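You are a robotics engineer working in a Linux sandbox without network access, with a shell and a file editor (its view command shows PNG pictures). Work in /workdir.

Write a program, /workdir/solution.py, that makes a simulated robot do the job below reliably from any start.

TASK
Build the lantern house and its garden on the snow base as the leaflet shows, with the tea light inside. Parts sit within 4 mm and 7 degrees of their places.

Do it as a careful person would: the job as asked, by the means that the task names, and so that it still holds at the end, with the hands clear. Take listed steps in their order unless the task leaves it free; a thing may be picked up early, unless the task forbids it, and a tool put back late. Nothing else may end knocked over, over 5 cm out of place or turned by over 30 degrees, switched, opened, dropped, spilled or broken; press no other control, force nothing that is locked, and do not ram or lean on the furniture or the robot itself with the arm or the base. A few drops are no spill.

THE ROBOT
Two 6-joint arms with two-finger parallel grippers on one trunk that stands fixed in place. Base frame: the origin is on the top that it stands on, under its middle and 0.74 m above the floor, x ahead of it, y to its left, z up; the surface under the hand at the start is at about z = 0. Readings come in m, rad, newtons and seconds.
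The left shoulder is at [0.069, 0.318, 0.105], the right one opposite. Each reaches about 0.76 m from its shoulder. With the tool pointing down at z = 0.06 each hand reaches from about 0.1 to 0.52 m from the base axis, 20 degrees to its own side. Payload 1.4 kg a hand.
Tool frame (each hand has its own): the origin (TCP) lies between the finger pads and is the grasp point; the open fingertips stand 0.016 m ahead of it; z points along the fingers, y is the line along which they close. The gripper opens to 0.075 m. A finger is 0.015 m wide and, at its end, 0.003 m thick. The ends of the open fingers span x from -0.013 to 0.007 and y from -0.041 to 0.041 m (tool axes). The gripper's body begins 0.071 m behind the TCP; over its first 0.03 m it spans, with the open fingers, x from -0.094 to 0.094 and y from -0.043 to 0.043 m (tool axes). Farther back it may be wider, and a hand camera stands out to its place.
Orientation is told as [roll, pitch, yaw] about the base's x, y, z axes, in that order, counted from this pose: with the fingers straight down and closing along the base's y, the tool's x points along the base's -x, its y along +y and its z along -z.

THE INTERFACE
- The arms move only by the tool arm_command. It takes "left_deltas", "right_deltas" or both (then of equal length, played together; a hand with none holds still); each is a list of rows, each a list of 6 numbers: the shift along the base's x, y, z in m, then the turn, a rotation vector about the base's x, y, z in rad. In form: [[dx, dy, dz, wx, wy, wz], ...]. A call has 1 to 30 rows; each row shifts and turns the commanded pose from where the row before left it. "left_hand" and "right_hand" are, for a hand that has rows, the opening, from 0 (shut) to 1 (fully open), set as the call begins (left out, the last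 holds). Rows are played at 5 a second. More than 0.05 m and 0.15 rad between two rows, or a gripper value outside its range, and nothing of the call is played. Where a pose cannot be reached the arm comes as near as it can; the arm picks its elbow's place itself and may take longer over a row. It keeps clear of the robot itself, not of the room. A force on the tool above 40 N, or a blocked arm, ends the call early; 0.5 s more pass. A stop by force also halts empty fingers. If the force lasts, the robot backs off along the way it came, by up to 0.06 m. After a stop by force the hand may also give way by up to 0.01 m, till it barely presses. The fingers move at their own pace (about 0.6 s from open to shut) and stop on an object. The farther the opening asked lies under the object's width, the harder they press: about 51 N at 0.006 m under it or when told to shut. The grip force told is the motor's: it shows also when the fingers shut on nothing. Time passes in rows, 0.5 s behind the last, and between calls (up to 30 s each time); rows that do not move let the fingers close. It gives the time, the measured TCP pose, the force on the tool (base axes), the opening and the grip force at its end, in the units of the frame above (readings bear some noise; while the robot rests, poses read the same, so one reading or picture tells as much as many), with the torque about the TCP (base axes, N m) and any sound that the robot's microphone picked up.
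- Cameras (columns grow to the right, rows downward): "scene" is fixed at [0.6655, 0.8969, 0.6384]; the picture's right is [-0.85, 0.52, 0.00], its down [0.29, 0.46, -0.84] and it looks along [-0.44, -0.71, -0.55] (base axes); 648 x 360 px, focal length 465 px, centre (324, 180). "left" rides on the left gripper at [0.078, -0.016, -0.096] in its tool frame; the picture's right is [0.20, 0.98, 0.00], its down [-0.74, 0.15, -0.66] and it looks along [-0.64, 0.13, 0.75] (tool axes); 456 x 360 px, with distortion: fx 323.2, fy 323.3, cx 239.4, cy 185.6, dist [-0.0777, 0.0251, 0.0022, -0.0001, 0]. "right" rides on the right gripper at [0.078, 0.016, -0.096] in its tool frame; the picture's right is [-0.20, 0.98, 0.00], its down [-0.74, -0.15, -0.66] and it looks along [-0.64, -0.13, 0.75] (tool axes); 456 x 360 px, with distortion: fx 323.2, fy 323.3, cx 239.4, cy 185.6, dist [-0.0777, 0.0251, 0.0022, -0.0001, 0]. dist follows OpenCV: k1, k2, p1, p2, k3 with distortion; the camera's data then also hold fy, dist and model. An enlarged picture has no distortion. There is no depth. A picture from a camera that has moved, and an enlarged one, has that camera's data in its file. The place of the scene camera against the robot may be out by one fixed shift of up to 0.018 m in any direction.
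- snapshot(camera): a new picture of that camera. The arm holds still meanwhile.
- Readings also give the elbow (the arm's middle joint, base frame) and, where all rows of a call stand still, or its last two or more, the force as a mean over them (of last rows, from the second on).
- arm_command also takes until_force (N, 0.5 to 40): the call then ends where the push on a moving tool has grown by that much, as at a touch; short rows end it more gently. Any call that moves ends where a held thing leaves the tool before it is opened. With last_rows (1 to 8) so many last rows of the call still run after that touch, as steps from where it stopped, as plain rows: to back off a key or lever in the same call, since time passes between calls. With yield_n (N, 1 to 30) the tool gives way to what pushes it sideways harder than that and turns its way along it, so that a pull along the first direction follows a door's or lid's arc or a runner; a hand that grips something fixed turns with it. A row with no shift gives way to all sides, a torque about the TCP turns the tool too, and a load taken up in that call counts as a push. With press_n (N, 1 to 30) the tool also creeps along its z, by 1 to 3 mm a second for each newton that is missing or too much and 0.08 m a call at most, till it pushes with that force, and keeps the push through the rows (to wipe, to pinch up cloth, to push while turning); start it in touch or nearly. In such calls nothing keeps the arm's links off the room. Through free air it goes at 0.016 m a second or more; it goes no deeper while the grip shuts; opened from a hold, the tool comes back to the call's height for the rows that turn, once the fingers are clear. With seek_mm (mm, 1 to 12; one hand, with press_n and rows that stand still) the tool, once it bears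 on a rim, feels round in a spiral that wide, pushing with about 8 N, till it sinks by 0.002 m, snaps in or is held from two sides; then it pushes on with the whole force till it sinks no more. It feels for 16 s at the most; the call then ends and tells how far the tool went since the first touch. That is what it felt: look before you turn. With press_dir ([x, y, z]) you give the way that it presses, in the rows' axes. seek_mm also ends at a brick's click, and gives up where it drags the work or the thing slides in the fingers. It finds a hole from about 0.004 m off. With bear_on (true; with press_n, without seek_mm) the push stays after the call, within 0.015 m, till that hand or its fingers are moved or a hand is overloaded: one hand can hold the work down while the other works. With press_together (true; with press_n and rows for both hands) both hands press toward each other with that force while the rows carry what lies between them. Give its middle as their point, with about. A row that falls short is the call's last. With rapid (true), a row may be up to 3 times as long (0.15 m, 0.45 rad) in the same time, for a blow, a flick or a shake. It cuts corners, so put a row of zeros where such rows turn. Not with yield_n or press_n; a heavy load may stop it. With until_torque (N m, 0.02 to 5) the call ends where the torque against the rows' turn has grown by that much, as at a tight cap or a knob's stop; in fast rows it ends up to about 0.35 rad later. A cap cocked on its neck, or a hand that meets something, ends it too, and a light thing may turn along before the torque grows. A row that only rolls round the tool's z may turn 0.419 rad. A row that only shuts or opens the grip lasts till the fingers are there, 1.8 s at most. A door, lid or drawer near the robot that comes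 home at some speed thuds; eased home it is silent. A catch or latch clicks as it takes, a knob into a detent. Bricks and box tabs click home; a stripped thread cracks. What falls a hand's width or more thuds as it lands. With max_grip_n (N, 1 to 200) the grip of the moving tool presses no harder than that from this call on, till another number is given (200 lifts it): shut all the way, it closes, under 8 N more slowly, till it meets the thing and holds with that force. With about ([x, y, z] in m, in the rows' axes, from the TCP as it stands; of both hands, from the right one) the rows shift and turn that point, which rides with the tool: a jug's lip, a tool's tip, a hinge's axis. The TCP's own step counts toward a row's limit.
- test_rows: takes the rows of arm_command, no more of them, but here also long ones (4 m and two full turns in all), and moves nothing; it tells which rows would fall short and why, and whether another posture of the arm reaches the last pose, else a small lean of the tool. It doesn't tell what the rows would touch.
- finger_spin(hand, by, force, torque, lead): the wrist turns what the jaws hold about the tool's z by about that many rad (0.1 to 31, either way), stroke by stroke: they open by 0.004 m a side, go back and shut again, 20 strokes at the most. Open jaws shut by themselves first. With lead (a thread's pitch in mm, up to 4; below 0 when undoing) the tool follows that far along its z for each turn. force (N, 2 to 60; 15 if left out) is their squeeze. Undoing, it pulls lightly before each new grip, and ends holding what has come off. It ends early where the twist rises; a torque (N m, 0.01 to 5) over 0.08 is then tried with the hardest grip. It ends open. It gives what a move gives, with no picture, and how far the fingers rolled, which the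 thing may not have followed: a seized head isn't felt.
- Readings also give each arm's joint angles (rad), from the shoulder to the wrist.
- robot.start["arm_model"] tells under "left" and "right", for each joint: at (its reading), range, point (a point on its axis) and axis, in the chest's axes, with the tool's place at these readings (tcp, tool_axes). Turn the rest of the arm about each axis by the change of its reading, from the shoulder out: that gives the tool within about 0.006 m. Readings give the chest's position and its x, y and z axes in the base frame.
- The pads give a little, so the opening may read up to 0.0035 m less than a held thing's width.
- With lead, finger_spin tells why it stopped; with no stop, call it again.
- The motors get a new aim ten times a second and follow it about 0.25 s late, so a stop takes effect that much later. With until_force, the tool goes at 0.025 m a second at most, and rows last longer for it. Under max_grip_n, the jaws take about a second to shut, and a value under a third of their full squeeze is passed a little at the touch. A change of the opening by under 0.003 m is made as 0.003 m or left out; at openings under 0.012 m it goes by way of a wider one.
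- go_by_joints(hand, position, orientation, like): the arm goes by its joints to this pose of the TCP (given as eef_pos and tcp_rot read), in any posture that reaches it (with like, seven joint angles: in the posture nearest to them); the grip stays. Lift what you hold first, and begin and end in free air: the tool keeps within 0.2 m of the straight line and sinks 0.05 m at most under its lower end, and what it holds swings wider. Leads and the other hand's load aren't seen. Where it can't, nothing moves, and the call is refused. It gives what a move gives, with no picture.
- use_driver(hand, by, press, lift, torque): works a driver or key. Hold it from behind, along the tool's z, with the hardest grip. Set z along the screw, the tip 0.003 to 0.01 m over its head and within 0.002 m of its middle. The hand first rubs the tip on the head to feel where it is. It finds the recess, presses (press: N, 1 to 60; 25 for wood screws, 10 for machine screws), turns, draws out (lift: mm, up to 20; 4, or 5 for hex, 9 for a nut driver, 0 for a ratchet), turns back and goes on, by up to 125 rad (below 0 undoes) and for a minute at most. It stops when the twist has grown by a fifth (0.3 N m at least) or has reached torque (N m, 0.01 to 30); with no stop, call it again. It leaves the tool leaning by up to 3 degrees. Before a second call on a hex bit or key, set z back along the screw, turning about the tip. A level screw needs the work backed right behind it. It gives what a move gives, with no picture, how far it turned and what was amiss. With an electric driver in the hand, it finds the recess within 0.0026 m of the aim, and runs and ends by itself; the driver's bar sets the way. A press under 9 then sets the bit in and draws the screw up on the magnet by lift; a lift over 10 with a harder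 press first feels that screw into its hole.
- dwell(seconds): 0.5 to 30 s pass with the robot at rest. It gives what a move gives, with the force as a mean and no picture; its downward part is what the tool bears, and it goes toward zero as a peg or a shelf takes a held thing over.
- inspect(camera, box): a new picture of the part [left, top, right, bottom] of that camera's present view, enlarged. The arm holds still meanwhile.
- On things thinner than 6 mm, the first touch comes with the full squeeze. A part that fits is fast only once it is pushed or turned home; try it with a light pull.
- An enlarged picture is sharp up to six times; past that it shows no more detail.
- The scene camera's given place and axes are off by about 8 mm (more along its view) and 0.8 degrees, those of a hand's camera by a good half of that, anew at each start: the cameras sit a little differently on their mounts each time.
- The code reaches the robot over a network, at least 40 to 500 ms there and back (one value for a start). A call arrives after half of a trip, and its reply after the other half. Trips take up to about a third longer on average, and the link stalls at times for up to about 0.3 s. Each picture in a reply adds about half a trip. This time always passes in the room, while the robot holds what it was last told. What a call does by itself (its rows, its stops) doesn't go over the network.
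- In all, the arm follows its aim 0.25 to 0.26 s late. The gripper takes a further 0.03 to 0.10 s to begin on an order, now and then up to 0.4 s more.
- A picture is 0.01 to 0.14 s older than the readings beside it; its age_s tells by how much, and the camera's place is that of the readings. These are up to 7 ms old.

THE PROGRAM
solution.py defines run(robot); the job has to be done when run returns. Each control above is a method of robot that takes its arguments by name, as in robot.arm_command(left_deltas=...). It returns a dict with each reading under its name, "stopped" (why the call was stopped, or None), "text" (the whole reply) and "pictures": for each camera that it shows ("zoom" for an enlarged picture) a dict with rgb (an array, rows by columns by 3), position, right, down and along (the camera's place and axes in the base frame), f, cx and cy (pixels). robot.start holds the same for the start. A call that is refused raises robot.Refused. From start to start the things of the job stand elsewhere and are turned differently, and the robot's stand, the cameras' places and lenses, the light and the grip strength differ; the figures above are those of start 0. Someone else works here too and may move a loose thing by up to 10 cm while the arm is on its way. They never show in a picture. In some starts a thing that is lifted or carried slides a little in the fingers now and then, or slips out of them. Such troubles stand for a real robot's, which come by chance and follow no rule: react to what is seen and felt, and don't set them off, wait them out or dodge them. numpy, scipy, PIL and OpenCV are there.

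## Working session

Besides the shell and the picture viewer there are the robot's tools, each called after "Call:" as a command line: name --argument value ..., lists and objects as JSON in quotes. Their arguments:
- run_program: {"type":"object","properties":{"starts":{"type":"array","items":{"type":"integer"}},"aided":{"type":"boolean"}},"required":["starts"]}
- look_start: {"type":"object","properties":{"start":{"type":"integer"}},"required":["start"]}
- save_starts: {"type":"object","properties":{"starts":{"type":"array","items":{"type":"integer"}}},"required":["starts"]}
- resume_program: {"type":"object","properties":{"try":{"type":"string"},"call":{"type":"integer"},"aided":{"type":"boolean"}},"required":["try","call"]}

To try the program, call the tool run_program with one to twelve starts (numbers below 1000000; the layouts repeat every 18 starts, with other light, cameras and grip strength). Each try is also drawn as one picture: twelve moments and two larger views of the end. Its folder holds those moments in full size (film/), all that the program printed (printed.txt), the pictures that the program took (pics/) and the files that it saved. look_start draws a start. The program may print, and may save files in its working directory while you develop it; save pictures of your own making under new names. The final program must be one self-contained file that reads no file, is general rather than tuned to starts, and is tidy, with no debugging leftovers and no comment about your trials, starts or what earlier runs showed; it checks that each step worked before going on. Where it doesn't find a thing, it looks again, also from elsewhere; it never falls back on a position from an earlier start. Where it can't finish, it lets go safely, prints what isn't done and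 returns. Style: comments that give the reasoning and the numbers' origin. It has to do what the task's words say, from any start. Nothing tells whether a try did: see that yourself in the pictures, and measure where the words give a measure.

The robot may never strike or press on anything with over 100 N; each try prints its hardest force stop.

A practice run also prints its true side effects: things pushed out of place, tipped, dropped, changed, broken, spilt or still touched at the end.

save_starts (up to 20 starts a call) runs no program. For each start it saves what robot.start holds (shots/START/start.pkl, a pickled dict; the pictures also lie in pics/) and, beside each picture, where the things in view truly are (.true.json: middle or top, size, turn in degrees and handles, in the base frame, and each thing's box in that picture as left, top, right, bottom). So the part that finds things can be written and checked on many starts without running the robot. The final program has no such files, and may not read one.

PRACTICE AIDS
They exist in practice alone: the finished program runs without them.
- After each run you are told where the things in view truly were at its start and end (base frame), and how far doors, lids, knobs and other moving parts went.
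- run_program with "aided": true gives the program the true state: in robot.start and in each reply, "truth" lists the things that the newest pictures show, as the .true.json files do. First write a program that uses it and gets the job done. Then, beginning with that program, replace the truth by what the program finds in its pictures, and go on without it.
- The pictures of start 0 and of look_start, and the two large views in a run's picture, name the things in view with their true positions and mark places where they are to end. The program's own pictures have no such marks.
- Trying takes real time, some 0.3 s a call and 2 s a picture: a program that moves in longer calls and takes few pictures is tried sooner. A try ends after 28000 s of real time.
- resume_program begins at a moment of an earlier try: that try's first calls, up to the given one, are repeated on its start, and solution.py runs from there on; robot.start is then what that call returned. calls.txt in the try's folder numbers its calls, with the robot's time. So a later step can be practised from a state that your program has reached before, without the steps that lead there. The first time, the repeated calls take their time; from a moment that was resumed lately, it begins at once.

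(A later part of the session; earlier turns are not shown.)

```bash
cd /workdir; cat src/h_scene.py
```

```text
# ---------------------------------------------------------------- finding the things

# Joint angles after the first. Surveying, the camera looks down from 0.49 m and the hand stays within 0.21 m of the foot.
SURVEYING = [-0.70, 1.62, 1.44, 1.05, 1.85]
PARKED = [-0.25, 0.75, 0.35, 1.57, 0.0]
SWEEP_END, SWEEP_STEP = 40 * DEG, 35 * DEG
# Big and plain things come first, so that they are not mistaken for the small ones.
SEARCH_ORDER = ("base", "rack", "garden block", "roof", "red gable", "left wall", "right wall", "white gable", "tall tree",
                "small tree", "tea light", "snowman", "chimney", "star", "fence", "hat")

# Doubts: how far something usually is, and at worst, from where it is thought (mm along, then degrees about, x, y and z).
# They are the misses that the arms' fitted errors leave, and the play of the parts.
UNITS = np.repeat([MM, DEG], 3)
FLAT = [3, 3, 1.5, 0.3, 0.3, 0.7], [10, 10, 2, 0.4, 0.4, 4]                      # a board that lies on the table
OTHER_ARM = [4, 4, 3, 0.5, 0.5, 0.7], [10, 10, 6, 1, 1, 2]                       # the same, seen by the other arm
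STILL = [1.5, 1.5, 1, 0.2, 0.2, 0.5], FLAT[1]                                    # the same, seen again from the same place
LOOSE = [3, 3, 1.5, 0.7, 0.7, 3], [6, 6, 2, 4, 4, 10]                            # a part that is to be taken
JUST_SEEN = [1.5, 1.5, 1, 0.5, 0.5, 1], LOOSE[1]
SEATED = [1.5, 1.5, 1, 0.7, 0.7, 0.7], [3, 3, 4, 4, 4, 4]                        # a part against the base
SIDELONG = [3, 3, 3, 2, 2, 1], [6, 6, 6, 8, 8, 4]                                # a part that one camera has seen
SLID = [4, 1, 4, 2, 7, 2], [9, 1, 9, 2, 25, 2]                                   # a part in the fingers, in the tool's axes
HELD = [1.5, 0.4, 1.5, 0.8, 0.8, 0.5], *SLID
SLIDING = [1, 0, 1, 0, 1, 0]                                                     # the ways in which it can move there


class Scene:
    """What is known of the table, and the looks that find it out."""

    def __init__(self, robot):
        self.arms = [Arm(robot, hand) for hand in HANDS]
        self.things = kit()
        self.base, self.leaflet = self.things["base"], self.things["leaflet"]
        self.shots, self.sightings = [], []
        self.parking = {arm: np.r_[max(arm.q[0], 0), PARKED] for arm in self.arms}
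        for arm in self.arms:
            self.sightings += Shot(arm, robot.start["pictures"][arm.hand]).sight_fingers()

    def other(self, arm):
        return self.arms[arm is self.arms[0]]

    def bodies(self, but=()):
        return [(t.body, t.pose, 0) for t in self.things.values() if t.placed and t not in but]

    def borne(self, thing):
        """What the thing bears, and where each is in its frame."""
        direct = {t: t.on_host for t in self.things.values() if t.host is thing}
        return {**direct, **{top: T @ on for t, T in direct.items() for top, on in self.borne(t).items()}}

    def whole(self, thing, parts):
        """The shape of the thing with these of the parts that it bears."""
        pieces = [piece for t, T in self.borne(thing).items() if t in parts for piece in t.body.pieces_at(T)]
        return Body(*thing.body.pieces, *pieces) if pieces else thing.body

    def obstacles(self, arm, but=(), alone=False):
        """Everything that this arm must keep clear of; `alone`, once the other is parked.

        The room's wall is right behind the leaflet."""
        other = self.other(arm)
        fixed = [(MAST, np.eye(4), 0), (FOOT, foot_pose(other.hand), 0), *UNSEEN,
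                 *other.as_obstacles(0.015, self.parking[other] if alone else None)]
        if self.leaflet.found:
            fixed.append((WALL, self.leaflet.pose @ spot(0, 290, 0), 0))
        return [(body, T, margin + arm.doubt) for body, T, margin in fixed + self.bodies([arm.load, *but])]

    def travel(self, arm, goal, but=(), rest=1):
        rows = route(arm, arm.q, goal, self.obstacles(arm, but), arm.gap, arm.cargo())
        if rows is None:
            raise Trouble(f"the {arm.hand} arm finds no free way")
        arm.play(rows, rest)

    def park(self, arm):
        if np.abs(arm.q - self.parking[arm]).max() > 0.15:
            self.travel(arm, self.parking[arm], rest=0)

    def look(self, arm, *window):
        shot = arm.look(*window)
        fixed = [(MAST, np.eye(4))] + [(FOOT, foot_pose(hand)) for hand in HANDS]
        lumps = [apply(T, lump) for body, T in fixed for lump in body.lumps]
        shot.robot_lumps = lumps + arm.lumps() + self.other(arm).lumps()
        if self.base.found:
            top = apply(self.base.pose, self.base.body.top)
            shot.balance(top[~hidden(place_of(shot.pose), top, self.bodies([self.base]))])
        self.shots.append(shot)
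        return shot

    def go_to_any(self, arm, postures):
        """Go to the first of these postures that the arm can get to, and tell whether there was one."""
        for q in postures[:3]:
            rows = route(arm, arm.q, q, self.obstacles(arm), arm.gap, arm.cargo())
            if rows is not None:
                arm.play(rows, rest=2)
                return True

    def look_from(self, arm, postures, *window):
        self.park(self.other(arm))
        return self.go_to_any(arm, postures) and self.look(arm, *window)

    def first_sweep(self):
        """Nothing is known yet, so each arm draws in over its foot and only turns from there towards the middle."""
        for arm in self.arms:
            q = arm.q
            rise = inverse(arm.hand, stepped(arm.pose, np.r_[0.03 * EZ, turn(2, -SIDE[arm.hand] * q[0])[:3, :3] @ EY * -0.12]))[0]
            arm.play(paced(arm.hand, dense([q, rise, [q[0], -0.5, 1.6, 1.3, *q[4:]], [q[0], *SURVEYING]])))
        for arm in self.arms:
            start = arm.q[0]
            for swing in np.linspace(start, SWEEP_END, int(np.ceil((SWEEP_END - start) / SWEEP_STEP)) + 1):
                arm.play(paced(arm.hand, dense([arm.q, [swing, *SURVEYING]])), rest=2)
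                self.look(arm)
            arm.play(paced(arm.hand, dense([arm.q, [self.parking[arm][0], *SURVEYING], self.parking[arm]])), rest=0)

    def within_reach(self, poses):
        x, y, z = place_of(poses).T
        return (x > -0.15) & (np.hypot(x - arm_foot("left")[0], np.maximum(np.abs(y) - arm_foot("left")[1], 0)) < 0.68)

    def sight_base(self, shot):
        """Find the base in one picture, however the camera may point, and keep what that tells about the arm."""
        def possible(T):
            near = norm(place_of(T) - place_of(self.base.pose)) < 0.12 if self.base.found else self.within_reach(T)
            return near & (np.abs(T[:, 2, 3]) < 0.06) & (tilt_of(T) < 0.15)

        poses = refine([shot], self.base, guesses([shot], self.base.body, self.base.rests, 3000), possible, 0.07, 3)[0]
        starts = [T @ guise for T in poses for guise in self.base.guises] + [self.base.pose] * self.base.found
        fits = [Fit(self.base.body, T, [shot], [0.03] * 3 + [0.1] * 3, shot.pose, (16, 10, 7, 6, 4, 3, 2)) for T in starts]
        fit = max(fits, key=Fit.merit, default=None)
        if fit and fit.support > 0.75 and fit.count > 170:
            self.sightings.append(Sighting(shot.arm, shot, fit, inverse(shot.arm.hand, shot.reading)[0]))
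            self.base.pose = calibrate(self.arms, self.sightings, self.base.pose if self.base.found else fit.pose)
            for each in self.shots:
                each.locate()

    def sighted(self, arm):
        return [s.q for s in self.sightings if s.arm is arm and s.q is not None]

    def calibrate_arm(self, arm, wanted=4):
        """Look at the base from postures that differ as much as may be."""
        wanted += len(self.sighted(arm))
        for _ in range(8):
            points = apply(self.base.pose, self.base.body.top[::3])
            q, shown = views(arm, points, self.obstacles(arm), (0.22, 0.55))
            novelty = cdist(q, np.reshape(self.sighted(arm) + [arm.q], (-1, 6))).min(1)
            shot = self.look_from(arm, q[np.argsort(-np.minimum(shown.mean(1), 0.7) * 6 - np.minimum(novelty, 2))])
            if shot:
                self.sight_base(shot)
            if len(self.sighted(arm)) >= wanted:
                arm.doubt = 0
                return

    def search(self, thing, shots, near=None):
        """The likeliest pose of a thing that rests on the table, with what it bears, and how well the pictures bear it out."""
        def possible(T):
            return self.within_reach(T) if near is None else norm((place_of(T) - place_of(near))[:, :2]) < thing.body.radius + 0.03

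        borne = self.borne(thing)
        for shot in shots:
            shot.known = shot.table.copy()
            shot.explain(shot.robot_lumps, (BLACK, SLATE, WHITE))
            for t in self.things.values():
                if t.found and t is not thing and t not in borne:
                    shot.explain([apply(t.pose, lump) for lump in t.body.lumps], None if t.printed else t.body.paints)
        sought = Thing(thing.name, self.whole(thing, borne), guises=2) if borne else thing
        poses = refine(shots, sought, guesses(shots, sought.body, sought.rests, 3000), possible, keep=3)[0]
        if len(sought.guises) == 2 > len(sought.turns):
            poses = (poses[:2, None] @ sought.guises).reshape(-1, 4, 4)
        best = None, 0
        for T in poses:
            fit = Fit(sought.body, T, shots, [0.02, 0.02, 0.002, 0.01, 0.01, 0.2], reaches=(8, 6, 4, 3), obstacles=self.bodies([thing, *borne]))
            score = fit.support * agreement(shots, sought.body, fit.pose[None], 0.1 * sought.body.radius)[0]
            if score > best[1]:
                best = fit.pose, score
        return best

    def look_at(self, thing, T, arm=None, towards=None, side=np.zeros(3)):
        """A slanting picture of the thing if it has pose T, from near by or else enlarged.

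        If it may be, it is taken by the given arm, not far from its posture `towards`, and from the thing's given side."""
        near = np.array([0.17, 0.27]) + 1.3 * thing.body.radius
        for arms, distances in (([arm] if arm else self.arms, near), (self.arms, (near[0], 0.7))):
            options = []
            for each in arms:
                screens = self.bodies([thing, *self.borne(thing), each.load])
                q, shown, lines = viewpoints(each, apply(T, thing.body.dots), distances, self.obstacles(each, alone=True), screens)
                shown = shown.mean(1)
                way = norm((q - (towards if each is arm else each.q)) * JOINT_LEVER)
                prices = (way + 2 * np.abs(unit(lines)[:, 2] - 0.8) - 2 * shown - 2 * unit(lines) @ T[:3, :3] @ side
                          + norm(lines) + bool(each.load))
                options += [(price, each, posture) for price, posture in zip(prices[shown > 0.3], q[shown > 0.3])]
            for _, each, posture in sorted(options, key=lambda option: option[0])[:4]:
                shot = self.look_from(each, [posture], apply(T, thing.body.middle[None])[0], thing.body.radius + 0.08)
                if shot:
                    return shot

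    def find(self, thing):
        """Search the pictures, and make sure of the best guess from near by."""
        T, score = self.search(thing, self.shots)
        shot = score > 0.02 and self.look_at(thing, T)
        if shot:
            T0, s0 = T, score
            T, score = self.search(thing, [shot], T)
            print("find", thing.name, round(s0, 2), round(score, 2), T is not None and (place_of(T) - place_of(T0)).round(3))
            if score > 0.12:
                thing.put(None, T)
        return thing.found

    def missing(self):
        return [thing for thing in map(self.things.get, SEARCH_ORDER) if thing.root is thing and not thing.found]

    def take_stock(self):
        """Find all that is missing, in the pictures at hand and in as many more as it takes."""
        for thing in self.missing():
            shot = thing.placed and self.look_at(thing, thing.pose)
            if shot and self.track(thing, shot, FLAT, least=0.6):
                thing.lost = False
        for attempt in range(16):
            missing = self.missing()
            if not missing:
                return
            if not any([self.find(thing) for thing in missing]):
                points = self.table_points()
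                if missing[0].placed:
                    points = points[norm((points - place_of(missing[0].pose))[:, :2]) < 0.15 + 0.05 * attempt]
                self.look_around(points)
        raise Trouble(f"the {missing[0].name} is nowhere to be seen")

    def survey(self):
        self.first_sweep()
        for shot in self.shots:
            self.sight_base(shot)
        if not self.base.found:
            raise Trouble("the base is nowhere to be seen")
        self.leaflet.pose = self.search(self.leaflet, [shot for shot in self.shots if self.sighted(shot.arm)])[0]
        for arm in self.arms:
            self.calibrate_arm(arm)
        self.leaflet.pose = self.search(self.leaflet, self.shots)[0]
        if not self.leaflet.found:
            raise Trouble("the leaflet is nowhere to be seen")
        self.take_stock()

    def fit(self, thing, shot, doubts, frame=None, least=0.4, rider=None, hints=()):
        """Fit a thing near where it is thought to be, along with the plates in its slots and another rider, if given.

        Gives False if it is not there, and None if too little of it is in view to say. It is off by about the first of the
        doubts unless a later one clearly explains the picture better; they hold about its foot unless a frame is given."""
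        frame = pose(p=place_of(thing.pose)) if frame is None else frame
        roofed = self.things["roof"].host is thing           # the roof may make the walls lean
        riders = [t for t in self.borne(thing) if t.name in SLOTS and not roofed or t is rider]
        body, screens = self.whole(thing, riders), self.bodies([thing, *riders]) + self.other(shot.arm).as_obstacles(0)
        zoom = np.clip(shot.lens.focal[0] / norm(place_of(shot.pose) - place_of(frame)) / 1600, 1, shot.lens.focal[0] / 300)
        best, enough = None, max(30, 500 * thing.body.radius)
        for doubt, count, good, wider in zip(doubts * UNITS, (3, 9, 9), (0.7, 0.55, 0), (1, 1.7, 2.2)):
            starts = [thing.pose, *hints, *moved(thing.pose, doubt * RANDOM.normal(size=(count, 6)), frame)]
            fit = max((Fit(body, thing.pose, [shot], doubt, frame, (8, 6, 4, 3, 2), screens, T, wider * zoom) for T in starts), key=Fit.merit)
            if best is None or fit.merit() > 1.2 * best.merit():
                best, wide = fit, best is not None
            if best.support > good or best.expected < enough:  # in a sliver, a wide look takes a shadow's edge for the thing's
                break
        fit = best
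        d = step_between(np.eye(4), inv(frame) @ fit.pose @ inv(thing.pose) @ frame)
        print("   track", shot.arm.hand[0], thing.name, "WIDE" * wide, round(fit.support, 2), fit.count, (d[:3] / MM).round(1), (d[3:] / DEG).round(1))
        shot.fits = getattr(shot, "fits", []) + [(t.name, inv(shot.pose) @ fit.pose @ T, fit.support) for t, T in {thing: np.eye(4), **self.borne(thing)}.items() if t is thing or t in riders]
        if best.expected < enough:
            return best if best.support > 0.7 else None
        return best.support > least and best

    def track(self, thing, shot, *args, **options):
        """Move the thing to where the picture shows it."""
        fit = self.fit(thing, shot, *args, **options)
        if fit:
            thing.pose = fit.pose
        return fit

    def anchor(self, thing, shot, *args, **options):
        """Move the picture's camera till it shows the thing where that is thought to be."""
        fit = self.fit(thing, shot, *args, **options)
        if fit:
            shot.pose = thing.pose @ inv(fit.pose) @ shot.pose
        return fit

    def table_points(self):
        """Places on the table, within reach, where a loose thing could stand. The leaflet's stand begins at its foot."""
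        x, y = combinations(np.arange(-0.1, 0.72, 0.03), np.arange(-0.69, 0.7, 0.03))
        points = np.stack([x, y, 0.02 + 0 * x], 1)
        taken = UNSEEN + [(WALL, self.leaflet.pose @ spot(0, y, 0), 0) for y in (290, 600)] + [(MAST, np.eye(4), 0)]
        taken += [(STAND, self.leaflet.pose, 0)] + [(FOOT, foot_pose(hand), 0) for hand in HANDS]
        return points[self.within_reach(pose(p=points)) & (clearance(points[:, None], np.zeros(1), taken) > 0.01)]

    def look_around(self, points):
        """Take the picture that shows most of those points that the pictures at hand show least.

        A point that proved to be hidden is wanted less too, as it may be hidden from everywhere."""
        wanted = np.ones(len(points))
        for shot in self.shots:
            eye = place_of(shot.pose)
            covered = hidden(eye, points + 0.01 * EZ, self.bodies() + [(MAST, np.eye(4), 0)])
            wanted *= 1 - shot.shows(shot.pixels(points)) * np.clip(1.8 - 2.4 * norm(points - eye), 0, 0.9) * (1 - 0.4 * covered)
        options = []
        for arm in self.arms:
            q, shown = views(arm, points, self.obstacles(arm), (0.3, 0.45))
            gain = (shown @ wanted) * (1 if self.shots[-1].arm is arm else 0.8)
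            if len(q) and not arm.doubt:
                options.append((gain.max(), arm, q[np.argsort(-gain)]))
        for _, arm, postures in sorted(options, key=lambda option: -option[0]):
            shot = self.look_from(arm, postures)
            if shot:
                return shot
```

```bash
cd /workdir; cat src/e_vision.py; cat dev/common.py dev/e7.py dev/sum.py
```

```text
# ---------------------------------------------------------------- pictures

FAINT_EDGE = 0.03                                        # change of colour a pixel, against the colour, of a faint edge
SHADE = np.float32([1, -0.04, 0.07])
EDGE_BIAS = 0.4 * MM                                     # chamfers and shade move an outline by this much
EDGE_NOISE = 1.0                                         # pixels; generous, as neighbouring edge points err alike


def likeness(tones, paint, upward=0.0):
    """How well (0 to 1) each tone agrees with a paint, or with its own row of paints.

    The less a face points upward, the darker it may be; shade is warm, as it is lit by the oak top.
    """
    paint = np.asarray(paint, np.float32)
    miss = tones - paint[..., :3]
    shade = np.clip(-miss[..., 0], 0, 1 - 0.7 * np.float32(upward))
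    miss = (miss + shade[..., None] * SHADE) / paint[..., [3, 4, 4]]
    return np.exp(-dot(miss, miss) / 4)


def sample(image, pixels, outside=None):
    """The image's values at pixels (... x 2) that need not be whole."""
    flat = np.reshape(pixels, (-1, 2))
    grid = np.zeros((len(flat) // 512 + 1, 512, 2), np.float32)
    grid.reshape(-1, 2)[:len(flat)] = flat
    values = cv2.remap(image, grid, None, cv2.INTER_LINEAR, borderValue=outside or 0,
                       borderMode=cv2.BORDER_REPLICATE if outside is None else cv2.BORDER_CONSTANT)
    return values.reshape((-1,) + image.shape[2:])[:len(flat)].reshape(np.shape(pixels)[:-1] + image.shape[2:])


class Lens:
    def __init__(self, data):
        self.focal = np.array([data["f"], data.get("fy") or data["f"]])
        self.centre = np.array([data["cx"], data["cy"]])
        self.distortion = np.zeros(5) if data.get("dist") is None else np.array(data["dist"])
        self.size = np.array(np.shape(data["rgb"])[1::-1])

    def bend(self, xy):
        k1, k2, p1, p2, _ = self.distortion
        x, y = xy[..., 0], xy[..., 1]
        r2 = x * x + y * y
        grow = 1 + k1 * r2 + k2 * r2 * r2
        return np.stack([x * grow + 2 * p1 * x * y + p2 * (r2 + 2 * x * x), y * grow + p1 * (r2 + 2 * y * y) + 2 * p2 * x * y], -1)

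    def pixels(self, seen):
        """Pixels of points given in the camera's frame."""
        return self.bend(np.clip(seen[..., :2] / np.maximum(seen[..., 2:], MM), -3, 3)) * self.focal + self.centre

    def rays(self, pixels):
        xy = bent = (pixels - self.centre) / self.focal
        for _ in range(3):
            xy = xy + bent - self.bend(xy)
        return np.insert(xy, 2, 1, -1)

    def cover(self, lumps, grow):
        """A mask of the convex lumps with these corners (camera frame), grown by some pixels."""
        mask = np.zeros(self.size[::-1], np.uint8)
        for corners in lumps:
            corners = corners[corners[:, 2] > 0.01]
            if len(corners):
                cv2.fillConvexPoly(mask, cv2.convexHull(np.round(self.pixels(corners)).astype(np.int32)), 1)
        return cv2.dilate(mask, np.ones((2 * grow + 1,) * 2, np.uint8)).astype(np.float32)


class Picture:
    """`pose` is the camera's; `blind` marks the pixels of the own gripper and `known` those that need no explaining."""

    def __init__(self, data, pose):
        self.lens, self.pose = Lens(data), pose
        self.rgb = np.asarray(data["rgb"], np.float32)
        self.blind = np.zeros(self.rgb.shape[:2], np.float32)
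        self.scale_to(self.white())
        self.table = likeness(self.tones, OAK, 1)
        self.known = self.table.copy()

    def scale_to(self, white):
        logs = np.log(self.rgb / white + 0.06).astype(np.float32)
        self.tones = np.dstack([logs.mean(-1), logs[..., 0] - logs[..., 1], logs[..., 2] - logs[..., 1]])

    def balance(self, points):
        """Glare on the oak misleads; where these points of a white top are in view, the lighter ones tell white better."""
        pixels = self.pixels(points)
        pixels = pixels[self.shows(pixels)]
        tones = sample(self.tones, pixels)
        pixels = pixels[(norm(tones[:, 1:]) < 0.2) & (tones[:, 0] > -0.9)]
        if len(pixels) > 10:
            self.scale_to(np.percentile(sample(self.rgb, pixels), 80, 0))

    def white(self):
        """Exposure and colour cast change from picture to picture; the oak top, or else the lightest spot, tells them."""
        colours = self.rgb[::3, ::3].reshape(-1, 3) + 1
        red, blue = np.log(colours[:, 0] / colours[:, 1]), np.log(colours[:, 2] / colours[:, 1])
        oak = (np.abs(red - blue - 0.55) < 0.2) & (np.abs(red - 0.17) < 0.12) & (colours[:, 1] > 40)
        return np.median(colours[oak], 0) / [0.63, 0.52, 0.39] if oak.mean() > 0.03 else np.percentile(colours, 97, 0)

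    def pixels(self, points):
        return self.lens.pixels((points - place_of(self.pose)) @ self.pose[:3, :3])

    def on_level(self, pixels, height):
        """Where the rays through these pixels reach the given height."""
        ray = self.lens.rays(pixels) @ self.pose[:3, :3].T
        return place_of(self.pose) + ray * ((height - self.pose[2, 3]) / np.minimum(ray[..., 2], -0.05))[..., None]

    def shows(self, pixels):
        return sample(self.blind, pixels, outside=1) < 0.01

    def explain(self, lumps, paints=None):
        """Mark the pixels that these convex lumps cover as known, so that a search is not drawn to them.

        With paints, pixels of other colours stay unexplained: they belong to something in front."""
        at = np.nonzero(self.lens.cover([apply(inv(self.pose), lump) for lump in lumps], 2))
        like = 1 if paints is None else 2 * np.max([likeness(self.tones[at], paint) for paint in paints], 0)
        self.known[at] = np.maximum(self.known[at], np.minimum(like, 1))

    def news(self, pixels, paints):
        """How much these pixels speak for something of these paints that is not yet known."""
        return likeness(sample(self.tones, pixels), paints) * (1 - sample(self.known, pixels, outside=1))


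# ---------------------------------------------------------------- fitting a body's edges into pictures

def outward(rows, eye):
    """The direction across each edge, square to the line of sight, that leads out of the body."""
    point, direction, _, _, out = rows.transpose(1, 0, 2)
    across = unit(np.cross(direction, point - eye))
    return across * np.where(dot(across, out) < 0, -1, 1)[:, None]


class Outline:
    """The edges of a body that a picture should show, and where along each one's normal the picture has an edge."""

    def __init__(self, picture, body, T, obstacles, reach, marks=True):
        eye = place_of(inv(T) @ picture.pose)
        point, _, face_a, face_b, _ = body.edges.transpose(1, 0, 2)
        front_a, front_b = (dot(eye - point, face) > 0 for face in (face_a, face_b))
        crease = front_a & front_b & (dot(face_a, face_b) < 0.5)
        k = np.nonzero(((front_a != front_b) | crease) & (face_b.any(1) | marks))[0]
        k = k[picture.shows(picture.pixels(apply(T, point[k])))]
        lifted = apply(T, point[k] + 0.7 * MM * unit(face_a[k] + face_b[k]))
        k = k[~hidden(place_of(picture.pose), lifted, [(body, T, 0), *obstacles])]
        rows = carried(T, body.edges[k])
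        out = outward(rows, place_of(picture.pose))
        a_within = np.where(crease[k], dot(rows[:, 2] - rows[:, 3], out) < 0, front_a[k])
        self.picture, self.points, self.paints, self.creases = picture, point[k], body.edge_paint[k], crease[k]
        self.upward = np.where(a_within[:, None], rows[:, 2:4, 2], rows[:, 3:1:-1, 2])
        self.pixels, self.normals = picture.pixels(rows[:, 0]), unit((out @ picture.pose[:3, :3])[:, :2])
        self.targets, self.plain = self.find(reach)

    def find(self, reach):
        """The likeliest edge within `reach` pixels of each point, and how plain it is (0 to 1)."""
        steps = np.arange(-2 * reach - 6, 2 * reach + 7) / 2
        pixels = self.pixels[:, None] + steps[:, None] * self.normals[:, None]
        sideways = self.normals[:, None, ::-1] * [1, -1]
        colours = sum(sample(self.picture.rgb, pixels + s * sideways) for s in (-1, 0, 1)) / 3
        smooth = colours[:, :-2] + 2 * colours[:, 1:-1] + colours[:, 2:]
        slope = norm(smooth[:, 2:] - smooth[:, :-2])[:, 3:-3] / 4
        middle, before, after = slope[:, 1:-1], slope[:, :-2], slope[:, 2:]
        contrast = middle / (norm(colours[:, :-12] + colours[:, 12:]) / 2 + 30)
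        tones, seen = sample(self.picture.tones, pixels), self.picture.shows(pixels)
        inner, outer = (likeness(tones, self.paints[:, None], self.upward[:, n, None]) for n in (0, 1))
        inner, outer = np.maximum(inner[:, :-12], inner[:, 2:-10]), outer[:, 12:]
        plain = contrast ** 2 / (contrast ** 2 + FAINT_EDGE ** 2) * (0.1 + 0.9 * inner)
        plain *= (middle >= before) & (middle > after) & seen[:, 2:-10] & seen[:, 10:-2]
        beyond = np.where(self.creases[:, None], 0.2 + outer, 1 - 0.6 * outer)
        best = (plain * beyond * contrast ** 0.3 * np.exp(-(steps[6:-6] / reach) ** 2)).argmax(1)
        at = np.arange(len(best)), best
        peak = np.clip((after - before)[at] / np.maximum(2 * middle - before - after, 1e-6)[at] / 4, -0.25, 0.25)
        return self.pixels + (steps[6:-6][best] + peak)[:, None] * self.normals, plain[at]

    def linearise(self, T, frame):
        """How each edge's miss (pixels) changes with a small step of the pose T in `frame`, and the miss itself."""
        points = apply(T, self.points)
        seen = apply(inv(self.picture.pose), points)
        pull = np.c_[self.normals, -dot(self.normals, seen[:, :2]) / seen[:, 2]] * self.picture.lens.focal[0] / seen[:, 2:]
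        pull = pull @ (inv(self.picture.pose) @ frame)[:3, :3]
        return np.c_[pull, np.cross(apply(inv(frame), points), pull)], dot(self.targets - self.picture.pixels(points), self.normals)


class Fit:
    """A pose fitted to edges: of the `expected` edge points, a number (`count`) or share (`support`) were met."""

    def __init__(self, body, T, pictures, doubt, frame=None, reaches=(6, 4, 3, 2, 2), obstacles=(), start=None, zoom=1):
        """T is the pose expected, to within `doubt`: three shifts and three turns about the axes of `frame`.

        Edges are sought within ever fewer pixels, `zoom` times as many at first. Marks lie too close together for that."""
        prior = np.diag(np.asarray(doubt, float) ** -2)
        self.frame = frame = pose(p=apply(T, body.middle[None])[0]) if frame is None else frame
        self.pose = T if start is None else start
        for reach, factor in zip(reaches, np.geomspace(zoom, 1, len(reaches))):
            marks, reach = reach <= 6 or not body.solids, round(reach * factor)
            self.outlines = [Outline(picture, body, self.pose, obstacles, reach, marks) for picture in pictures]
            plain = np.concatenate([o.plain for o in self.outlines])
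            for scale in reach * np.array([0.6, 0.35, 0.25, 0.25]):
                A, miss = (np.concatenate(x) for x in zip(*(o.linearise(self.pose, frame) for o in self.outlines)))
                weight = plain / (1 + (miss / scale) ** 2) ** 2 / EDGE_NOISE ** 2
                self.information = (A.T * weight) @ A
                step = np.linalg.solve(self.information + prior, (A.T * weight) @ miss - prior @ step_in(frame, T, self.pose))
                self.pose = moved(self.pose, step, frame)
        slack = np.maximum(1, EDGE_BIAS * norm(A[:, :3]))
        met = ((plain > 0.3) & (np.abs(miss) < slack))[~np.concatenate([o.creases for o in self.outlines])]
        self.expected, self.count, self.support = len(met), met.sum(), met.sum() / (len(met) + 5)
        self.spread = np.linalg.inv(self.information + prior)

    def merit(self):
        return self.count * self.support


# ---------------------------------------------------------------- searching pictures for a body

def agreement(pictures, body, poses, depth):
    """For each pose, how far the pictures show the body's paints up to `depth` inside its outline and not outside."""
    total, weight = np.zeros(len(poses)), np.zeros(len(poses))
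    point, _, face_a, face_b, _ = body.sketch.transpose(1, 0, 2)
    depths = depth * (0.618 * np.arange(len(point)) % 1)
    for picture in pictures:
        seen = inv(picture.pose) @ poses
        middle = apply(seen, body.middle[None])[:, 0]
        bound = picture.lens.size / 2 + picture.lens.focal * body.radius / np.maximum(middle[:, 2:], 0.05) / 2
        near = np.nonzero((np.abs(picture.lens.pixels(middle) - picture.lens.size / 2) < bound).all(1))[0]
        eye = place_of(inv(seen[near]))
        front_a, front_b = (eye @ face.T > dot(point, face) for face in (face_a, face_b))
        k, j = np.nonzero(front_a != front_b)
        out = outward(body.sketch[j], eye[k]) * (depths[j] + 1.5 * norm(point[j] - eye[k]) / picture.lens.focal[0])[:, None]
        R, p = seen[near, :3, :3][k], seen[near, :3, 3][k]
        inner, outer = (picture.lens.pixels(np.einsum("nij,nj->ni", R, point[j] + s * out) + p) for s in (-1, 1))
        share = picture.shows(inner) / np.bincount(k)[k]
        value = picture.news(inner, body.sketch_paint[j]) * (1 - 0.95 * picture.news(outer, body.sketch_paint[j]))
        total[near] += np.bincount(k, share * value, len(near))
        weight[near] += np.bincount(k, share, len(near))
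    return total / (weight + 0.5)


def guesses(pictures, body, rests, count):
    """Resting poses that lay a random point of the body's skin on a random pixel of that paint."""
    poses = []
    paints, which = np.unique(body.skin_paint, axis=0, return_inverse=True)
    for n, paint in enumerate(paints):
        pixels = [np.stack(combinations(*(np.arange(1, size, 2) for size in p.lens.size)), 1) for p in pictures]
        odds = [p.news(at, paint) ** 3 * p.shows(at) for p, at in zip(pictures, pixels)]
        for picture, at, chance in zip(pictures, pixels, odds):
            share = int(count / len(paints) * np.sqrt(chance.sum()) / (sum(np.sqrt(x.sum()) for x in odds) + 1))
            if share:
                T = turn(2, RANDOM.uniform(0, 2 * np.pi, share)) @ RANDOM.choice(rests, share)
                point = apply(T, RANDOM.choice(body.skin[which == n, :1], share))[:, 0]
                ground = picture.on_level(RANDOM.choice(at, share, p=chance / chance.sum()), point[:, 2])
                poses.append(pose(p=(ground - point) * LEVEL) @ T)
    return np.vstack(poses + [np.zeros((0, 4, 4))])


def refine(pictures, thing, poses, possible, loose=0.0, keep=4):
    """The best few distinct poses, with their agreement, after shaking the guesses about less and less.

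    They stay on their level unless `loose` (rad) allows for cameras that point otherwise than thought.
    """
    body = thing.body
    marks = body.middle + body.radius * np.eye(3)
    for size, count in ((0.3, 48), (0.2, 32), (0.13, 20), (0.08, 12), (0.05, 8), (0.03, 6), (0.015, keep)):
        poses = poses[possible(poses)]
        value = agreement(pictures, body, poses, max(size, 0.1) * body.radius)
        order = np.argsort(-value)[:1000]
        places, best = apply(poses, marks), []
        while len(order) and len(best) < count:
            best.append(order[0])
            twins = apply(poses[order[0]] @ thing.guises, marks)
            order = order[norm(places[order, None] - twins).max(2).min(1) > 0.5 * body.radius]
        poses, value = poses[best], value[best]
        if count == keep or not len(poses):
            return poses, value
        poses = np.repeat(poses, 900 // count, 0)
        shake = RANDOM.normal(size=(len(poses), 6)) * size * RANDOM.uniform(0.1, 1, (len(poses), 1))
        shake[::900 // count] = 0
        shake *= [body.radius, body.radius, 5 * loose * body.radius, 5 * loose, 5 * loose, 1]
        poses = stepped(poses @ pose(p=body.middle), shake) @ pose(p=-body.middle)


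import pickle, time, traceback
np.set_printoptions(precision=4,suppress=True,linewidth=170,legacy='1.25')
NAMES={'snow base':'base','battery tea light':'tea light','red door gable':'red gable','white back gable':'white gable','picket fence':'fence','grey roof':'roof','orange chimney':'chimney','tall fir tree':'tall tree','small fir tree':'small tree','wooden snowman':'snowman','star post':'star','black top hat':'hat','garden block':'garden block','wall block':'rack','lantern house leaflet':'leaflet','side wall':'wall'}
def pack(s): return (s.rgb.astype(np.uint8),s.lens.focal,s.lens.centre,s.lens.distortion,s.pose,s.blind.astype(np.uint8),s.arm.hand,s.q,s.gap,s.reading,getattr(s,'fits',[]))
class Spy:
    def __init__(s,robot): s.r=robot;s.start=robot.start;s.Refused=robot.Refused;s.truth={};s.n=0;s.log=[];s.seen={};s.done={};s.current=None;s.damaged=None;s.note(robot.start)
    def note(s,r):
        for x in r.get('truth',[]):
            k=NAMES.get(x['name'],x['name'])
            s.truth[k]=[y for y in r['truth'] if y['name']==x['name']]
        sc=s.__dict__.get('sc')
        if sc is None: return
        for x in r.get('truth',[]):
            k=NAMES.get(x['name'],x['name']);c=np.array(x['centre']);held=[a.load.name for a in sc.arms if a.load]
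            if k=='wall':
                if not s.done.get('right wall'): continue
                k=min(('left wall','right wall'),key=lambda n:norm(place_of(sc.things[n].home.pose)-c))
            if k in held or k not in sc.things or (k==s.current and k not in s.seen): s.seen.pop(k,None);continue
            if k in s.seen and (norm(c-s.seen[k][0])>0.0025 or abs(x['tilt']-s.seen[k][1])>3):
                print('  WATCH',s.n+1,k,s.seen[k],'->',c,x['tilt'],x['yaw'])
                if s.done.get(k) and norm(c-s.done[k])>0.008: s.damaged=k
                s.seen[k]=(c,x['tilt'])
            s.seen.setdefault(k,(c,x['tilt']))
    def compare(s,se):
        try:
            th,sc=se.thing,se.job;b=s.truth['base'][0];B=standing(*b['centre'][:2],0,b['yaw']*DEG);G=B@inv(sc.base.pose)
            g=apply(G@th.pose,(th.body.middle*[0,0,1])[None])[0];S=(G@se.seat.pose)[:3,:3]
            x=min(s.truth['wall' if 'wall' in th.name else th.name],key=lambda x:norm(x['centre']-g))
            print('   = foot',(se.foot()/MM).round(1),'true-est',((x['centre']-g)@S/MM).round(),'tilt',x['tilt'],round(tilt_of(th.pose)/DEG,1))
        except KeyError: pass
    def brief(s): return [l for l in s.last['text'].splitlines() if not l.startswith(('left','right','time','chest'))]
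    def judge(s,sc,thing):
        try:
            b=s.truth['base'][0];B=standing(*b['centre'][:2],0,b['yaw']*DEG);G=B@inv(sc.base.pose)@thing.home.pose
            g=apply(G,(thing.body.middle*[0,0,1])[None])[0]
            x=min(s.truth['wall' if 'wall' in thing.name else thing.name],key=lambda x:norm(x['centre']-g))
            s.done[thing.name]=list(x['centre']);s.seen[thing.name]=(np.array(x['centre']),x['tilt'])
            print('  TRUE',((x['centre']-g)@B[:3,:3]/MM).round(),'foot',x['foot_top_z'][0],'tilt',x['tilt'],'yaw',round(wrap(x['yaw']*DEG-yaw_of(G))/DEG),'base',b['centre'][:2],b['yaw'])
        except KeyError: pass
    def __getattr__(s,k):
        def f(**kw):
            r=getattr(s.r,k)(**kw);s.note(r);s.last=r;s.n+=1
            s.log.append((k,kw,{a:b for a,b in r.items() if a!='pictures'}))
            if k=='arm_command' and 'seek_mm' not in kw and (r['stopped'] or 'reach' in r['text']):print('  !',s.n,r['stopped'],[l[:200] for l in r['text'].splitlines() if 'reach' in l])
            if s.damaged and not globals().get('GO_ON'): raise RuntimeError('damaged '+s.damaged)
            if s.n-s.__dict__.get('since',s.n)>150: raise RuntimeError('too long')
            return r
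        return f
import base64,zlib
def state_of(sc):
    name=lambda h:None if h is None else getattr(h,'name',None) or h.hand
    arms=[{k:(v.__dict__ if k=='lens' else name(v) if k=='load' else v) for k,v in a.__dict__.items() if k!='robot'} for a in sc.arms]
    things={k:(name(t.host),t.on_host) for k,t in sc.things.items()};targets={k:([t.home]+t.spares).index(t.target) for k,t in sc.things.items() if t.target in [t.home]+t.spares[:4] and t.target and t.target.host}
    return copy.deepcopy(dict(undone=[t.name for t in sc.undone],arms=arms,things=things,targets=targets,parking=[sc.parking[a] for a in sc.arms],n=sc.robot.n,truth=sc.robot.truth,extra={k:v for k,v in sc.__dict__.items() if k in('notes',)}))
def restore(cls,robot,d):
    sc=cls.__new__(cls);sc.robot=robot;sc.things=kit();sc.base,sc.leaflet=sc.things['base'],sc.things['leaflet'];sc.shots,sc.sightings,sc.arms=[],[],[]
    for x in d['arms']:
        a=Arm.__new__(Arm);a.__dict__.update(x);a.robot=robot;a.lens=Lens.__new__(Lens);a.lens.__dict__.update(x['lens']);a.load=x['load'] and sc.things[x['load']];a.load_width=x.get('load_width',0.005);a.refused=x.get('refused',[]);sc.arms.append(a)
    by={**sc.things,**{a.hand:a for a in sc.arms},None:None}
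    for k,(h,T) in d['things'].items(): sc.things[k].host,sc.things[k].on_host=by[h],T
    for k,t in sc.things.items(): t.target=([t.home]+t.spares)[d.get('targets',{}).get(k,0)]
    sc.parking=dict(zip(sc.arms,d['parking']));robot.n=d['n'];robot.truth=d['truth'];sc.__dict__.update(d['extra'])
    sc.parts=[t for t in sc.things.values() if t.grips];sc.undone=[sc.things[k] for k in d['undone']] if 'undone' in d else [t for t in sc.parts if not t.at_home]
    return sc
MARKS={}
def mark(sc,label):
    key=label
    while key in MARKS: key+='+'
    MARKS[key]=state_of(sc);sc.robot.current=label if label in sc.things else sc.robot.current;print('# mark',label,sc.robot.n,round(time.process_time()))
    if label in sc.things or label=='end': sc.robot.since=sc.robot.n
def unblob(b): return pickle.loads(zlib.decompress(base64.b64decode(b)))
ALL=[]
_look=Scene.look
def _keep(sc,*a):
    ALL.append(_look(sc,*a))
    for k,x in enumerate(ALL):
        if type(x) is not tuple and x not in sc.shots: ALL[k]=pack(x)
    return ALL[-1]
Scene.look=_keep
def harness(robot,body):
    robot=Spy(robot);t=time.process_time()
    if 'BLOB' in globals(): sc=restore(Job,robot,unblob(BLOB))
    else: sc=Job(robot);sc.robot=robot
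    n0=robot.n;robot.sc=sc
    try: body(sc)
    except Trouble as e: print('TROUBLE',e)
    except Exception: print(traceback.format_exc()[-700:])
    print('cpu',round(time.process_time()-t),'calls',robot.n,'pics',len(ALL))
    pickle.dump(([s if type(s) is tuple else pack(s) for s in ALL],[('none',{},{})]*n0+robot.log,{k:t.pose for k,t in sc.things.items() if t.found},[(a.errors,a.nominal_mount) for a in sc.arms]),open('out.pkl','wb'))
    pickle.dump(MARKS,open('marks.pkl','wb'))
def body(sc):
    if 'BLOB' in globals():
        for t in sc.parts:
            if t not in sc.undone: print(t.name,end='');sc.robot.judge(sc,t)
    sc.build();sc.retire();print('BUILT')
def run(robot): harness(robot,body)
# one line for each part of a run
import sys,re
for d in sys.argv[1:]:
    txt=open(f'/workdir/runs/{d}/printed.txt').read();print('==',d)
    secs=re.split(r'# mark (?!over)',txt)
    print('  survey:',' '.join(l[:60] for l in secs[0].split('\n') if l and not l.startswith(('find','   track'))),'finds',secs[0].count('find '))
    for sec in secs[1:]:
        L=sec.split('\n');plans=[l.split() for l in L if l.startswith('  plan')];true=[l[7:].split(' base')[0] for l in L if 'TRUE' in l]
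        odd=[l.strip()[:90] for l in L[1:] if l and not l.startswith(('  ','# ','find')) or 'WATCH' in l or l.startswith('  !') or 'nowatch' in l or 'back' in l]
        print(' %-22s'%L[0],plans and ' '.join(plans[-1][1:]),'| grips',sec.count('  grip'),'dabs',sec.count(' dab '),'wide',sec.count('WIDE'),'|',*true[-1:])
        for o in odd[:8]: print('        ',o)
```

```bash
cd /workdir; python dev/sum.py 035_start40 035_start41 035_start45 035_start47 035_start51 035_start36 | cut -c1-200; grep -h "^cpu" runs/035*/printed.txt; ls -la --time-style=full-iso runs/035_start49 | head -20; head -3 /tmp/mon.txt
```

```text
== 035_start40
  survey: TROUBLE the snowman is nowhere to be seen cpu 358 calls 128 pics 54 finds 24
== 035_start41
  survey:  finds 9
 tea light 56 101       left 2.7 0 5 | grips 1 dabs 1 wide 0 | [ 1. -1.  0.] foot 0.013 tilt 0 yaw 10
 left wall 83 110       left 1.0 0 -10 | grips 1 dabs 2 wide 0 | [-0.  0.  1.] foot 0.011 tilt 0 yaw -180
 right wall 113 123     left 1.0 0 -10 | grips 1 dabs 1 wide 0 | [ 0. -0.  1.] foot 0.011 tilt 0 yaw -180
 red gable 142 138      left 2.5 1 -15 | grips 1 dabs 1 wide 0 | [-0.  0. -0.] foot 0.011 tilt 0 yaw 0
 white gable 170 154    left 2.9 0 -20 | grips 1 dabs 1 wide 0 | [-0. -1. -0.] foot 0.011 tilt 0 yaw 0
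 roof 199 169           left 2.0 0 -20 | grips 2 dabs 5 wide 2 | [-0.  3.  1.] foot 0.073 tilt 0 yaw -90
         WATCH 204 roof (array([0.408, 0.014, 0.04 ]), 0) -> [0.434 0.062 0.04 ] 0 -136.0
         the fingers missed the roof; trying again
         the roof is not where it was; trying again
         WATCH 242 red gable (array([0.317, 0.198, 0.07 ]), 0) -> [0.32  0.196 0.07 ] 4 -136.0
         WATCH 242 white gable (array([0.375, 0.138, 0.07 ]), 0) -> [0.378 0.135 0.07 ] 4 -136.0
         WATCH 242 right wall (array([0.315, 0.138, 0.047]), 0) -> [0.317 0.137 0.049] 3 134.0
         WATCH 245 white gable (array([0.378, 0.135, 0.07 ]), 4) -> [0.376 0.137 0.07 ] 1 -136.0
         WATCH 252 red gable (array([0.32 , 0.196, 0.07 ]), 4) -> [0.317 0.198 0.07 ] 0 -136.0
 chimney 290 233        left 1.4 0 -30 | grips 1 dabs 1 wide 0 | [-0.  3.  1.] foot 0.141 tilt 0 yaw 146
 tall tree 319 247      left 1.2 0 15 | grips 1 dabs 1 wide 0 | [-0. -0. -0.] foot 0.01 tilt 0 yaw 77
 small tree 353 261     right 22.7 0 -105 RELAY | grips 2 dabs 25 wide 3 |
         the small tree does not go into its place; trying again
         the small tree does not go into its place; trying again
         the small tree does not go into its place; trying again
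         the small tree does not go into its place; trying again
         ion.py", line 1883, in poise
         RuntimeError: too long
         cpu 372 calls 504 pics 165
== 035_start45
  survey:  finds 13
 tea light 79 135       right 2.8 0 5 | grips 1 dabs 1 wide 0 | [-0. -1.  0.] foot 0.013 tilt 0 yaw 176
 left wall 106 144      left 1.3 0 -10 | grips 1 dabs 2 wide 0 | [ 0. -1.  0.] foot 0.011 tilt 0 yaw 0
 right wall 136 156     left 1.8 0 35 | grips 1 dabs 5 wide 0 | [-0. -1.  1.] foot 0.011 tilt 0 yaw 0
 red gable 170 169      left 2.4 1 -15 | grips 1 dabs 2 wide 3 | [ 0. -1. -0.] foot 0.011 tilt 0 yaw 0
         WATCH 180 red gable (array([0.376, 0.267, 0.066]), 8) -> [0.379 0.268 0.066] 3 -68.0
         WATCH 183 red gable (array([0.379, 0.268, 0.066]), 3) -> [0.368 0.272 0.067] 10 -62.0
         WATCH 183 white gable (array([0.433, 0.29 , 0.066]), 0) -> [0.429 0.305 0.066] 6 -62.0
         WATCH 183 fence (array([0.23 , 0.207, 0.029]), 0) -> [0.23  0.199 0.029] 0 -62.0
         WATCH 183 rack (array([0.336, 0.251, 0.008]), 0) -> [0.332 0.253 0.008] 0 -62.0
         WATCH 184 white gable (array([0.429, 0.305, 0.066]), 6) -> [0.426 0.304 0.066] 0 -61.0
         WATCH 184 fence (array([0.23 , 0.199, 0.029]), 0) -> [0.234 0.197 0.029] 0 -61.0
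 white gable 206 190    left 3.3 1 -20 | grips 1 dabs 1 wide 1 | [-0. -1. -0.] foot 0.011 tilt 0 yaw 0
 roof 237 208           right 3.4 0 -35 | grips 1 dabs 1 wide 0 | [0. 0. 1.] foot 0.073 tilt 0 yaw -90
 chimney 267 222        right 1.4 0 -30 | grips 1 dabs 1 wide 0 | [0. 0. 1.] foot 0.141 tilt 0 yaw 7
 tall tree 295 238      left 6.8 0 50 | grips 3 dabs 3 wide 1 | [ 1. -0.  0.] foot 0.01 tilt 0 yaw 0
         the tall tree is not where it was; trying again
         WATCH 311 tall tree (array([ 0.367, -0.378,  0.055]), 0) -> [ 0.364 -0.376  0.055] 5 -174.
         ! 313 stopped in row 6 (right hand): the held thing left the tool; the commanded pose is n
         the right arm stopped: stopped in row 6 (right hand): the held thing left the tool; the co
         WATCH 332 snowman (array([ 0.144, -0.18 ,  0.038]), 0) -> [ 0.103 -0.124  0.016] 102 0.0
         WATCH 371 fence (array([0.234, 0.197, 0.029]), 0) -> [0.233 0.201 0.029] 0 -61.0
         WATCH 371 rack (array([0.332, 0.253, 0.008]), 0) -> [0.333 0.257 0.008] 0 -61.0
 small tree 373 321     right 1.5 0 10 | grips 1 dabs 2 wide 0 | [-0. -1.  1.] foot 0.01 tilt 0 yaw 87
 star 406 332           right 4.2 0 -20 | grips 1 dabs 2 wide 1 | [-0.  1.  1.] foot 0.01 tilt 0 yaw 0
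 snowman 435 343        right 10.9 0 -100 RELAY | grips 2 dabs 19 wide 3 |
         the snowman is not where it was; trying again
         the snowman does not go into its place; trying again
         the snowman does not go into its place; trying again
         (aim)
         RuntimeError: too long
         cpu 443 calls 586 pics 185
== 035_start47
  survey:  finds 9
 tea light 56 97        left 2.6 0 5 | grips 1 dabs 2 wide 0 | [-0. -0.  0.] foot 0.013 tilt 0 yaw -127
 left wall 84 107       left 1.7 0 -20 | grips 1 dabs 2 wide 0 | [0. 0. 0.] foot 0.011 tilt 0 yaw 179
 right wall 116 120     left 1.9 0 -20 | grips 1 dabs 3 wide 0 | [0. 0. 1.] foot 0.011 tilt 1 yaw 179
 red gable 147 136      left 3.8 1 -30 | grips 1 dabs 1 wide 1 | [-0. -0. -0.] foot 0.011 tilt 0 yaw -180
         WATCH 158 white gable (array([0.611, 0.309, 0.066]), 0) -> [0.612 0.313 0.066] 0 -141.0
         WATCH 158 fence (array([0.479, 0.485, 0.029]), 0) -> [0.472 0.483 0.029] 0 -141.0
         WATCH 158 rack (array([0.548, 0.393, 0.008]), 0) -> [0.545 0.394 0.008] 0 -141.0
 white gable 177 153    left 4.9 1 -40 | grips 1 dabs 1 wide 0 | [ 1.  1. -0.] foot 0.011 tilt 0 yaw 180
 roof 207 169           left 2.9 0 -20 | grips 1 dabs 5 wide 2 | [ 0. -1.  0.] foot 0.073 tilt 0 yaw -90
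 chimney 276 221        left 2.1 0 -20 | grips 1 dabs 1 wide 0 | [ 0. -1.  0.] foot 0.141 tilt 0 yaw 108
 tall tree 305 236      left 1.4 0 15 | grips 1 dabs 3 wide 0 | [1. 1. 0.] foot 0.01 tilt 0 yaw -49
 small tree 337 250     left 1.0 0 0 | grips 1 dabs 1 wide 0 | [ 1. -1.  1.] foot 0.01 tilt 0 yaw -92
 star 366 264           left 2.2 0 15 | grips 1 dabs 3 wide 0 | [ 1. -1.  1.] foot 0.01 tilt 2 yaw -1
 snowman 396 276        left 12.4 0 95 RELAY | grips 3 dabs 20 wide 3 |
         the snowman does not go into its place; trying again
         the snowman does not go into its place; trying again
         (aim)
         RuntimeError: too long
         cpu 389 calls 547 pics 178
== 035_start51
  survey:  finds 9
 tea light 54 113       left 3.1 0 5 | grips 1 dabs 4 wide 0 | [-1. -0.  0.] foot 0.013 tilt 0 yaw -11
         WATCH 59 tea light (array([ 0.135, -0.024,  0.019]), 0) -> [ 0.086 -0.096  0.019] 0 64.0
         the tea light is not where it was; trying again
 left wall 96 128       left 0.9 0 -5 | grips 1 dabs 1 wide 1 | [-1.  0.  1.] foot 0.011 tilt 0 yaw 0
 right wall 125 141     left 1.3 0 -5 | grips 1 dabs 2 wide 0 | [-0.  0.  1.] foot 0.011 tilt 0 yaw 0
 red gable 154 154      left 2.4 1 -15 | grips 1 dabs 5 wide 0 | [ 0.  0. -0.] foot 0.011 tilt 0 yaw 0
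 white gable 187 168    left 3.4 1 -20 | grips 1 dabs 1 wide 0 | [-0. -0. -0.] foot 0.011 tilt 0 yaw 0
 roof 216 186           left 4.0 0 -35 | grips 2 dabs 9 wide 3 | [0. 1. 1.] foot 0.073 tilt 0 yaw -90
         WATCH 281 white gable (array([0.357, 0.045, 0.07 ]), 0) -> [0.36  0.046 0.071] 3 -90.0
         WATCH 284 red gable (array([0.273, 0.045, 0.07 ]), 0) -> [0.275 0.043 0.071] 2 -90.0
         WATCH 291 red gable (array([0.275, 0.043, 0.071]), 2) -> [0.271 0.045 0.07 ] 2 -90.0
         WATCH 291 white gable (array([0.36 , 0.046, 0.071]), 3) -> [0.354 0.046 0.071] 3 -90.0
         WATCH 291 left wall (array([0.315, 0.088, 0.047]), 0) -> [0.313 0.088 0.049] 3 0.0
         the roof does not go into its place; trying again
         WATCH 293 white gable (array([0.354, 0.046, 0.071]), 3) -> [0.357 0.045 0.07 ] 0 -90.0
         WATCH 293 left wall (array([0.313, 0.088, 0.049]), 3) -> [0.315 0.087 0.047] 0 0.0
 chimney 339 251        right 1.8 0 -30 | grips 1 dabs 1 wide 1 | [0. 2. 0.] foot 0.141 tilt 0 yaw -105
 tall tree 367 264      left 1.9 0 15 | grips 2 dabs 2 wide 0 | [ 0. -0. -0.] foot 0.01 tilt 0 yaw 0
 small tree 428 299     right 1.7 0 10 | grips 0 dabs 0 wide 1 |
         the small tree is not where it was; trying again
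         no hold on the small tree; trying again
         no hold on the small tree; trying again
         no hold on the small tree; trying again
         no hold on the small tree; trying again
         no hold on the small tree; trying again
         no hold on the small tree; trying again
         no hold on the small tree; trying again
== 035_start36
  survey:  finds 10
 tea light 55 108       left 2.6 0 0 | grips 1 dabs 2 wide 0 | [1. 2. 0.] foot 0.013 tilt 0 yaw 104
 left wall 85 118       left 1.0 0 -10 | grips 1 dabs 2 wide 0 | [0. 1. 0.] foot 0.011 tilt 0 yaw 0
 right wall 115 133     left 1.2 0 -15 | grips 1 dabs 1 wide 0 | [-0.  0.  0.] foot 0.011 tilt 0 yaw 0
 red gable 144 146      left 3.0 1 -20 | grips 1 dabs 1 wide 1 | [-0. -0. -0.] foot 0.011 tilt 0 yaw 0
 white gable 173 168    left 3.6 1 -30 | grips 1 dabs 2 wide 0 | [ 0.  0. -0.] foot 0.011 tilt 0 yaw -1
 roof 202 185           left 2.7 0 -15 | grips 1 dabs 1 wide 0 | [-0.  2.  1.] foot 0.073 tilt 0 yaw 90
 chimney 229 199        left 5.5 0 -25 | grips 0 dabs 0 wide 1 |
         ! 236 None ["left hand out of reach, approached as far as the arm can: row 3 (row 3: the a
         the left arm stopped: a pose was out of reach; trying again
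         ! 245 None ["left hand out of reach, approached as far as the arm can: row 3 (row 3: the a
         the left arm stopped: a pose was out of reach; trying again
         ! 254 None ["left hand out of reach, approached as far as the arm can: row 3 (row 3: the a
         the left arm stopped: a pose was out of reach; trying again
         ! 263 None ["left hand out of reach, approached as far as the arm can: row 3 (row 3: the a
         the left arm stopped: a pose was out of reach; trying again
cpu 229 calls 321 pics 104
cpu 338 calls 545 pics 179
cpu 358 calls 128 pics 54
cpu 372 calls 504 pics 165
cpu 443 calls 586 pics 185
cpu 389 calls 547 pics 178
cpu 311 calls 486 pics 164
cpu 508 calls 435 pics 155
total 108928
drwxr-xr-x  4 agent agent      4096 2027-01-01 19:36:33.408323829 +0000 .
drwxr-xr-x 78 agent agent      4096 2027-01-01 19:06:45.668238364 +0000 ..
-rw-r--r--  1 agent agent     11088 1970-01-01 00:00:00.000000000 +0000 calls.txt
drwxr-xr-x  2 agent agent      4096 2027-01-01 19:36:30.404323686 +0000 film
-rw-r--r--  1 agent agent   1275435 1970-01-01 00:00:00.000000000 +0000 film.png
-rw-r--r--  1 agent agent    208775 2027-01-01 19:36:05.304322486 +0000 marks.pkl
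-rw-r--r--  1 agent agent 109852494 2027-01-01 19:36:05.276322485 +0000 out.pkl
drwxr-xr-x  2 agent agent     12288 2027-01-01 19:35:50.652927673 +0000 pics
-rw-r--r--  1 agent agent     32492 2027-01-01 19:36:05.048322474 +0000 printed.txt
-rw-r--r--  1 agent agent    123620 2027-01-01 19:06:45.614761607 +0000 solution.py
19:06:09
Mem:            3984         323        3431          13         458        3661
USER       PID %CPU %MEM    VSZ   RSS TTY      STAT START   TIME COMMAND
```

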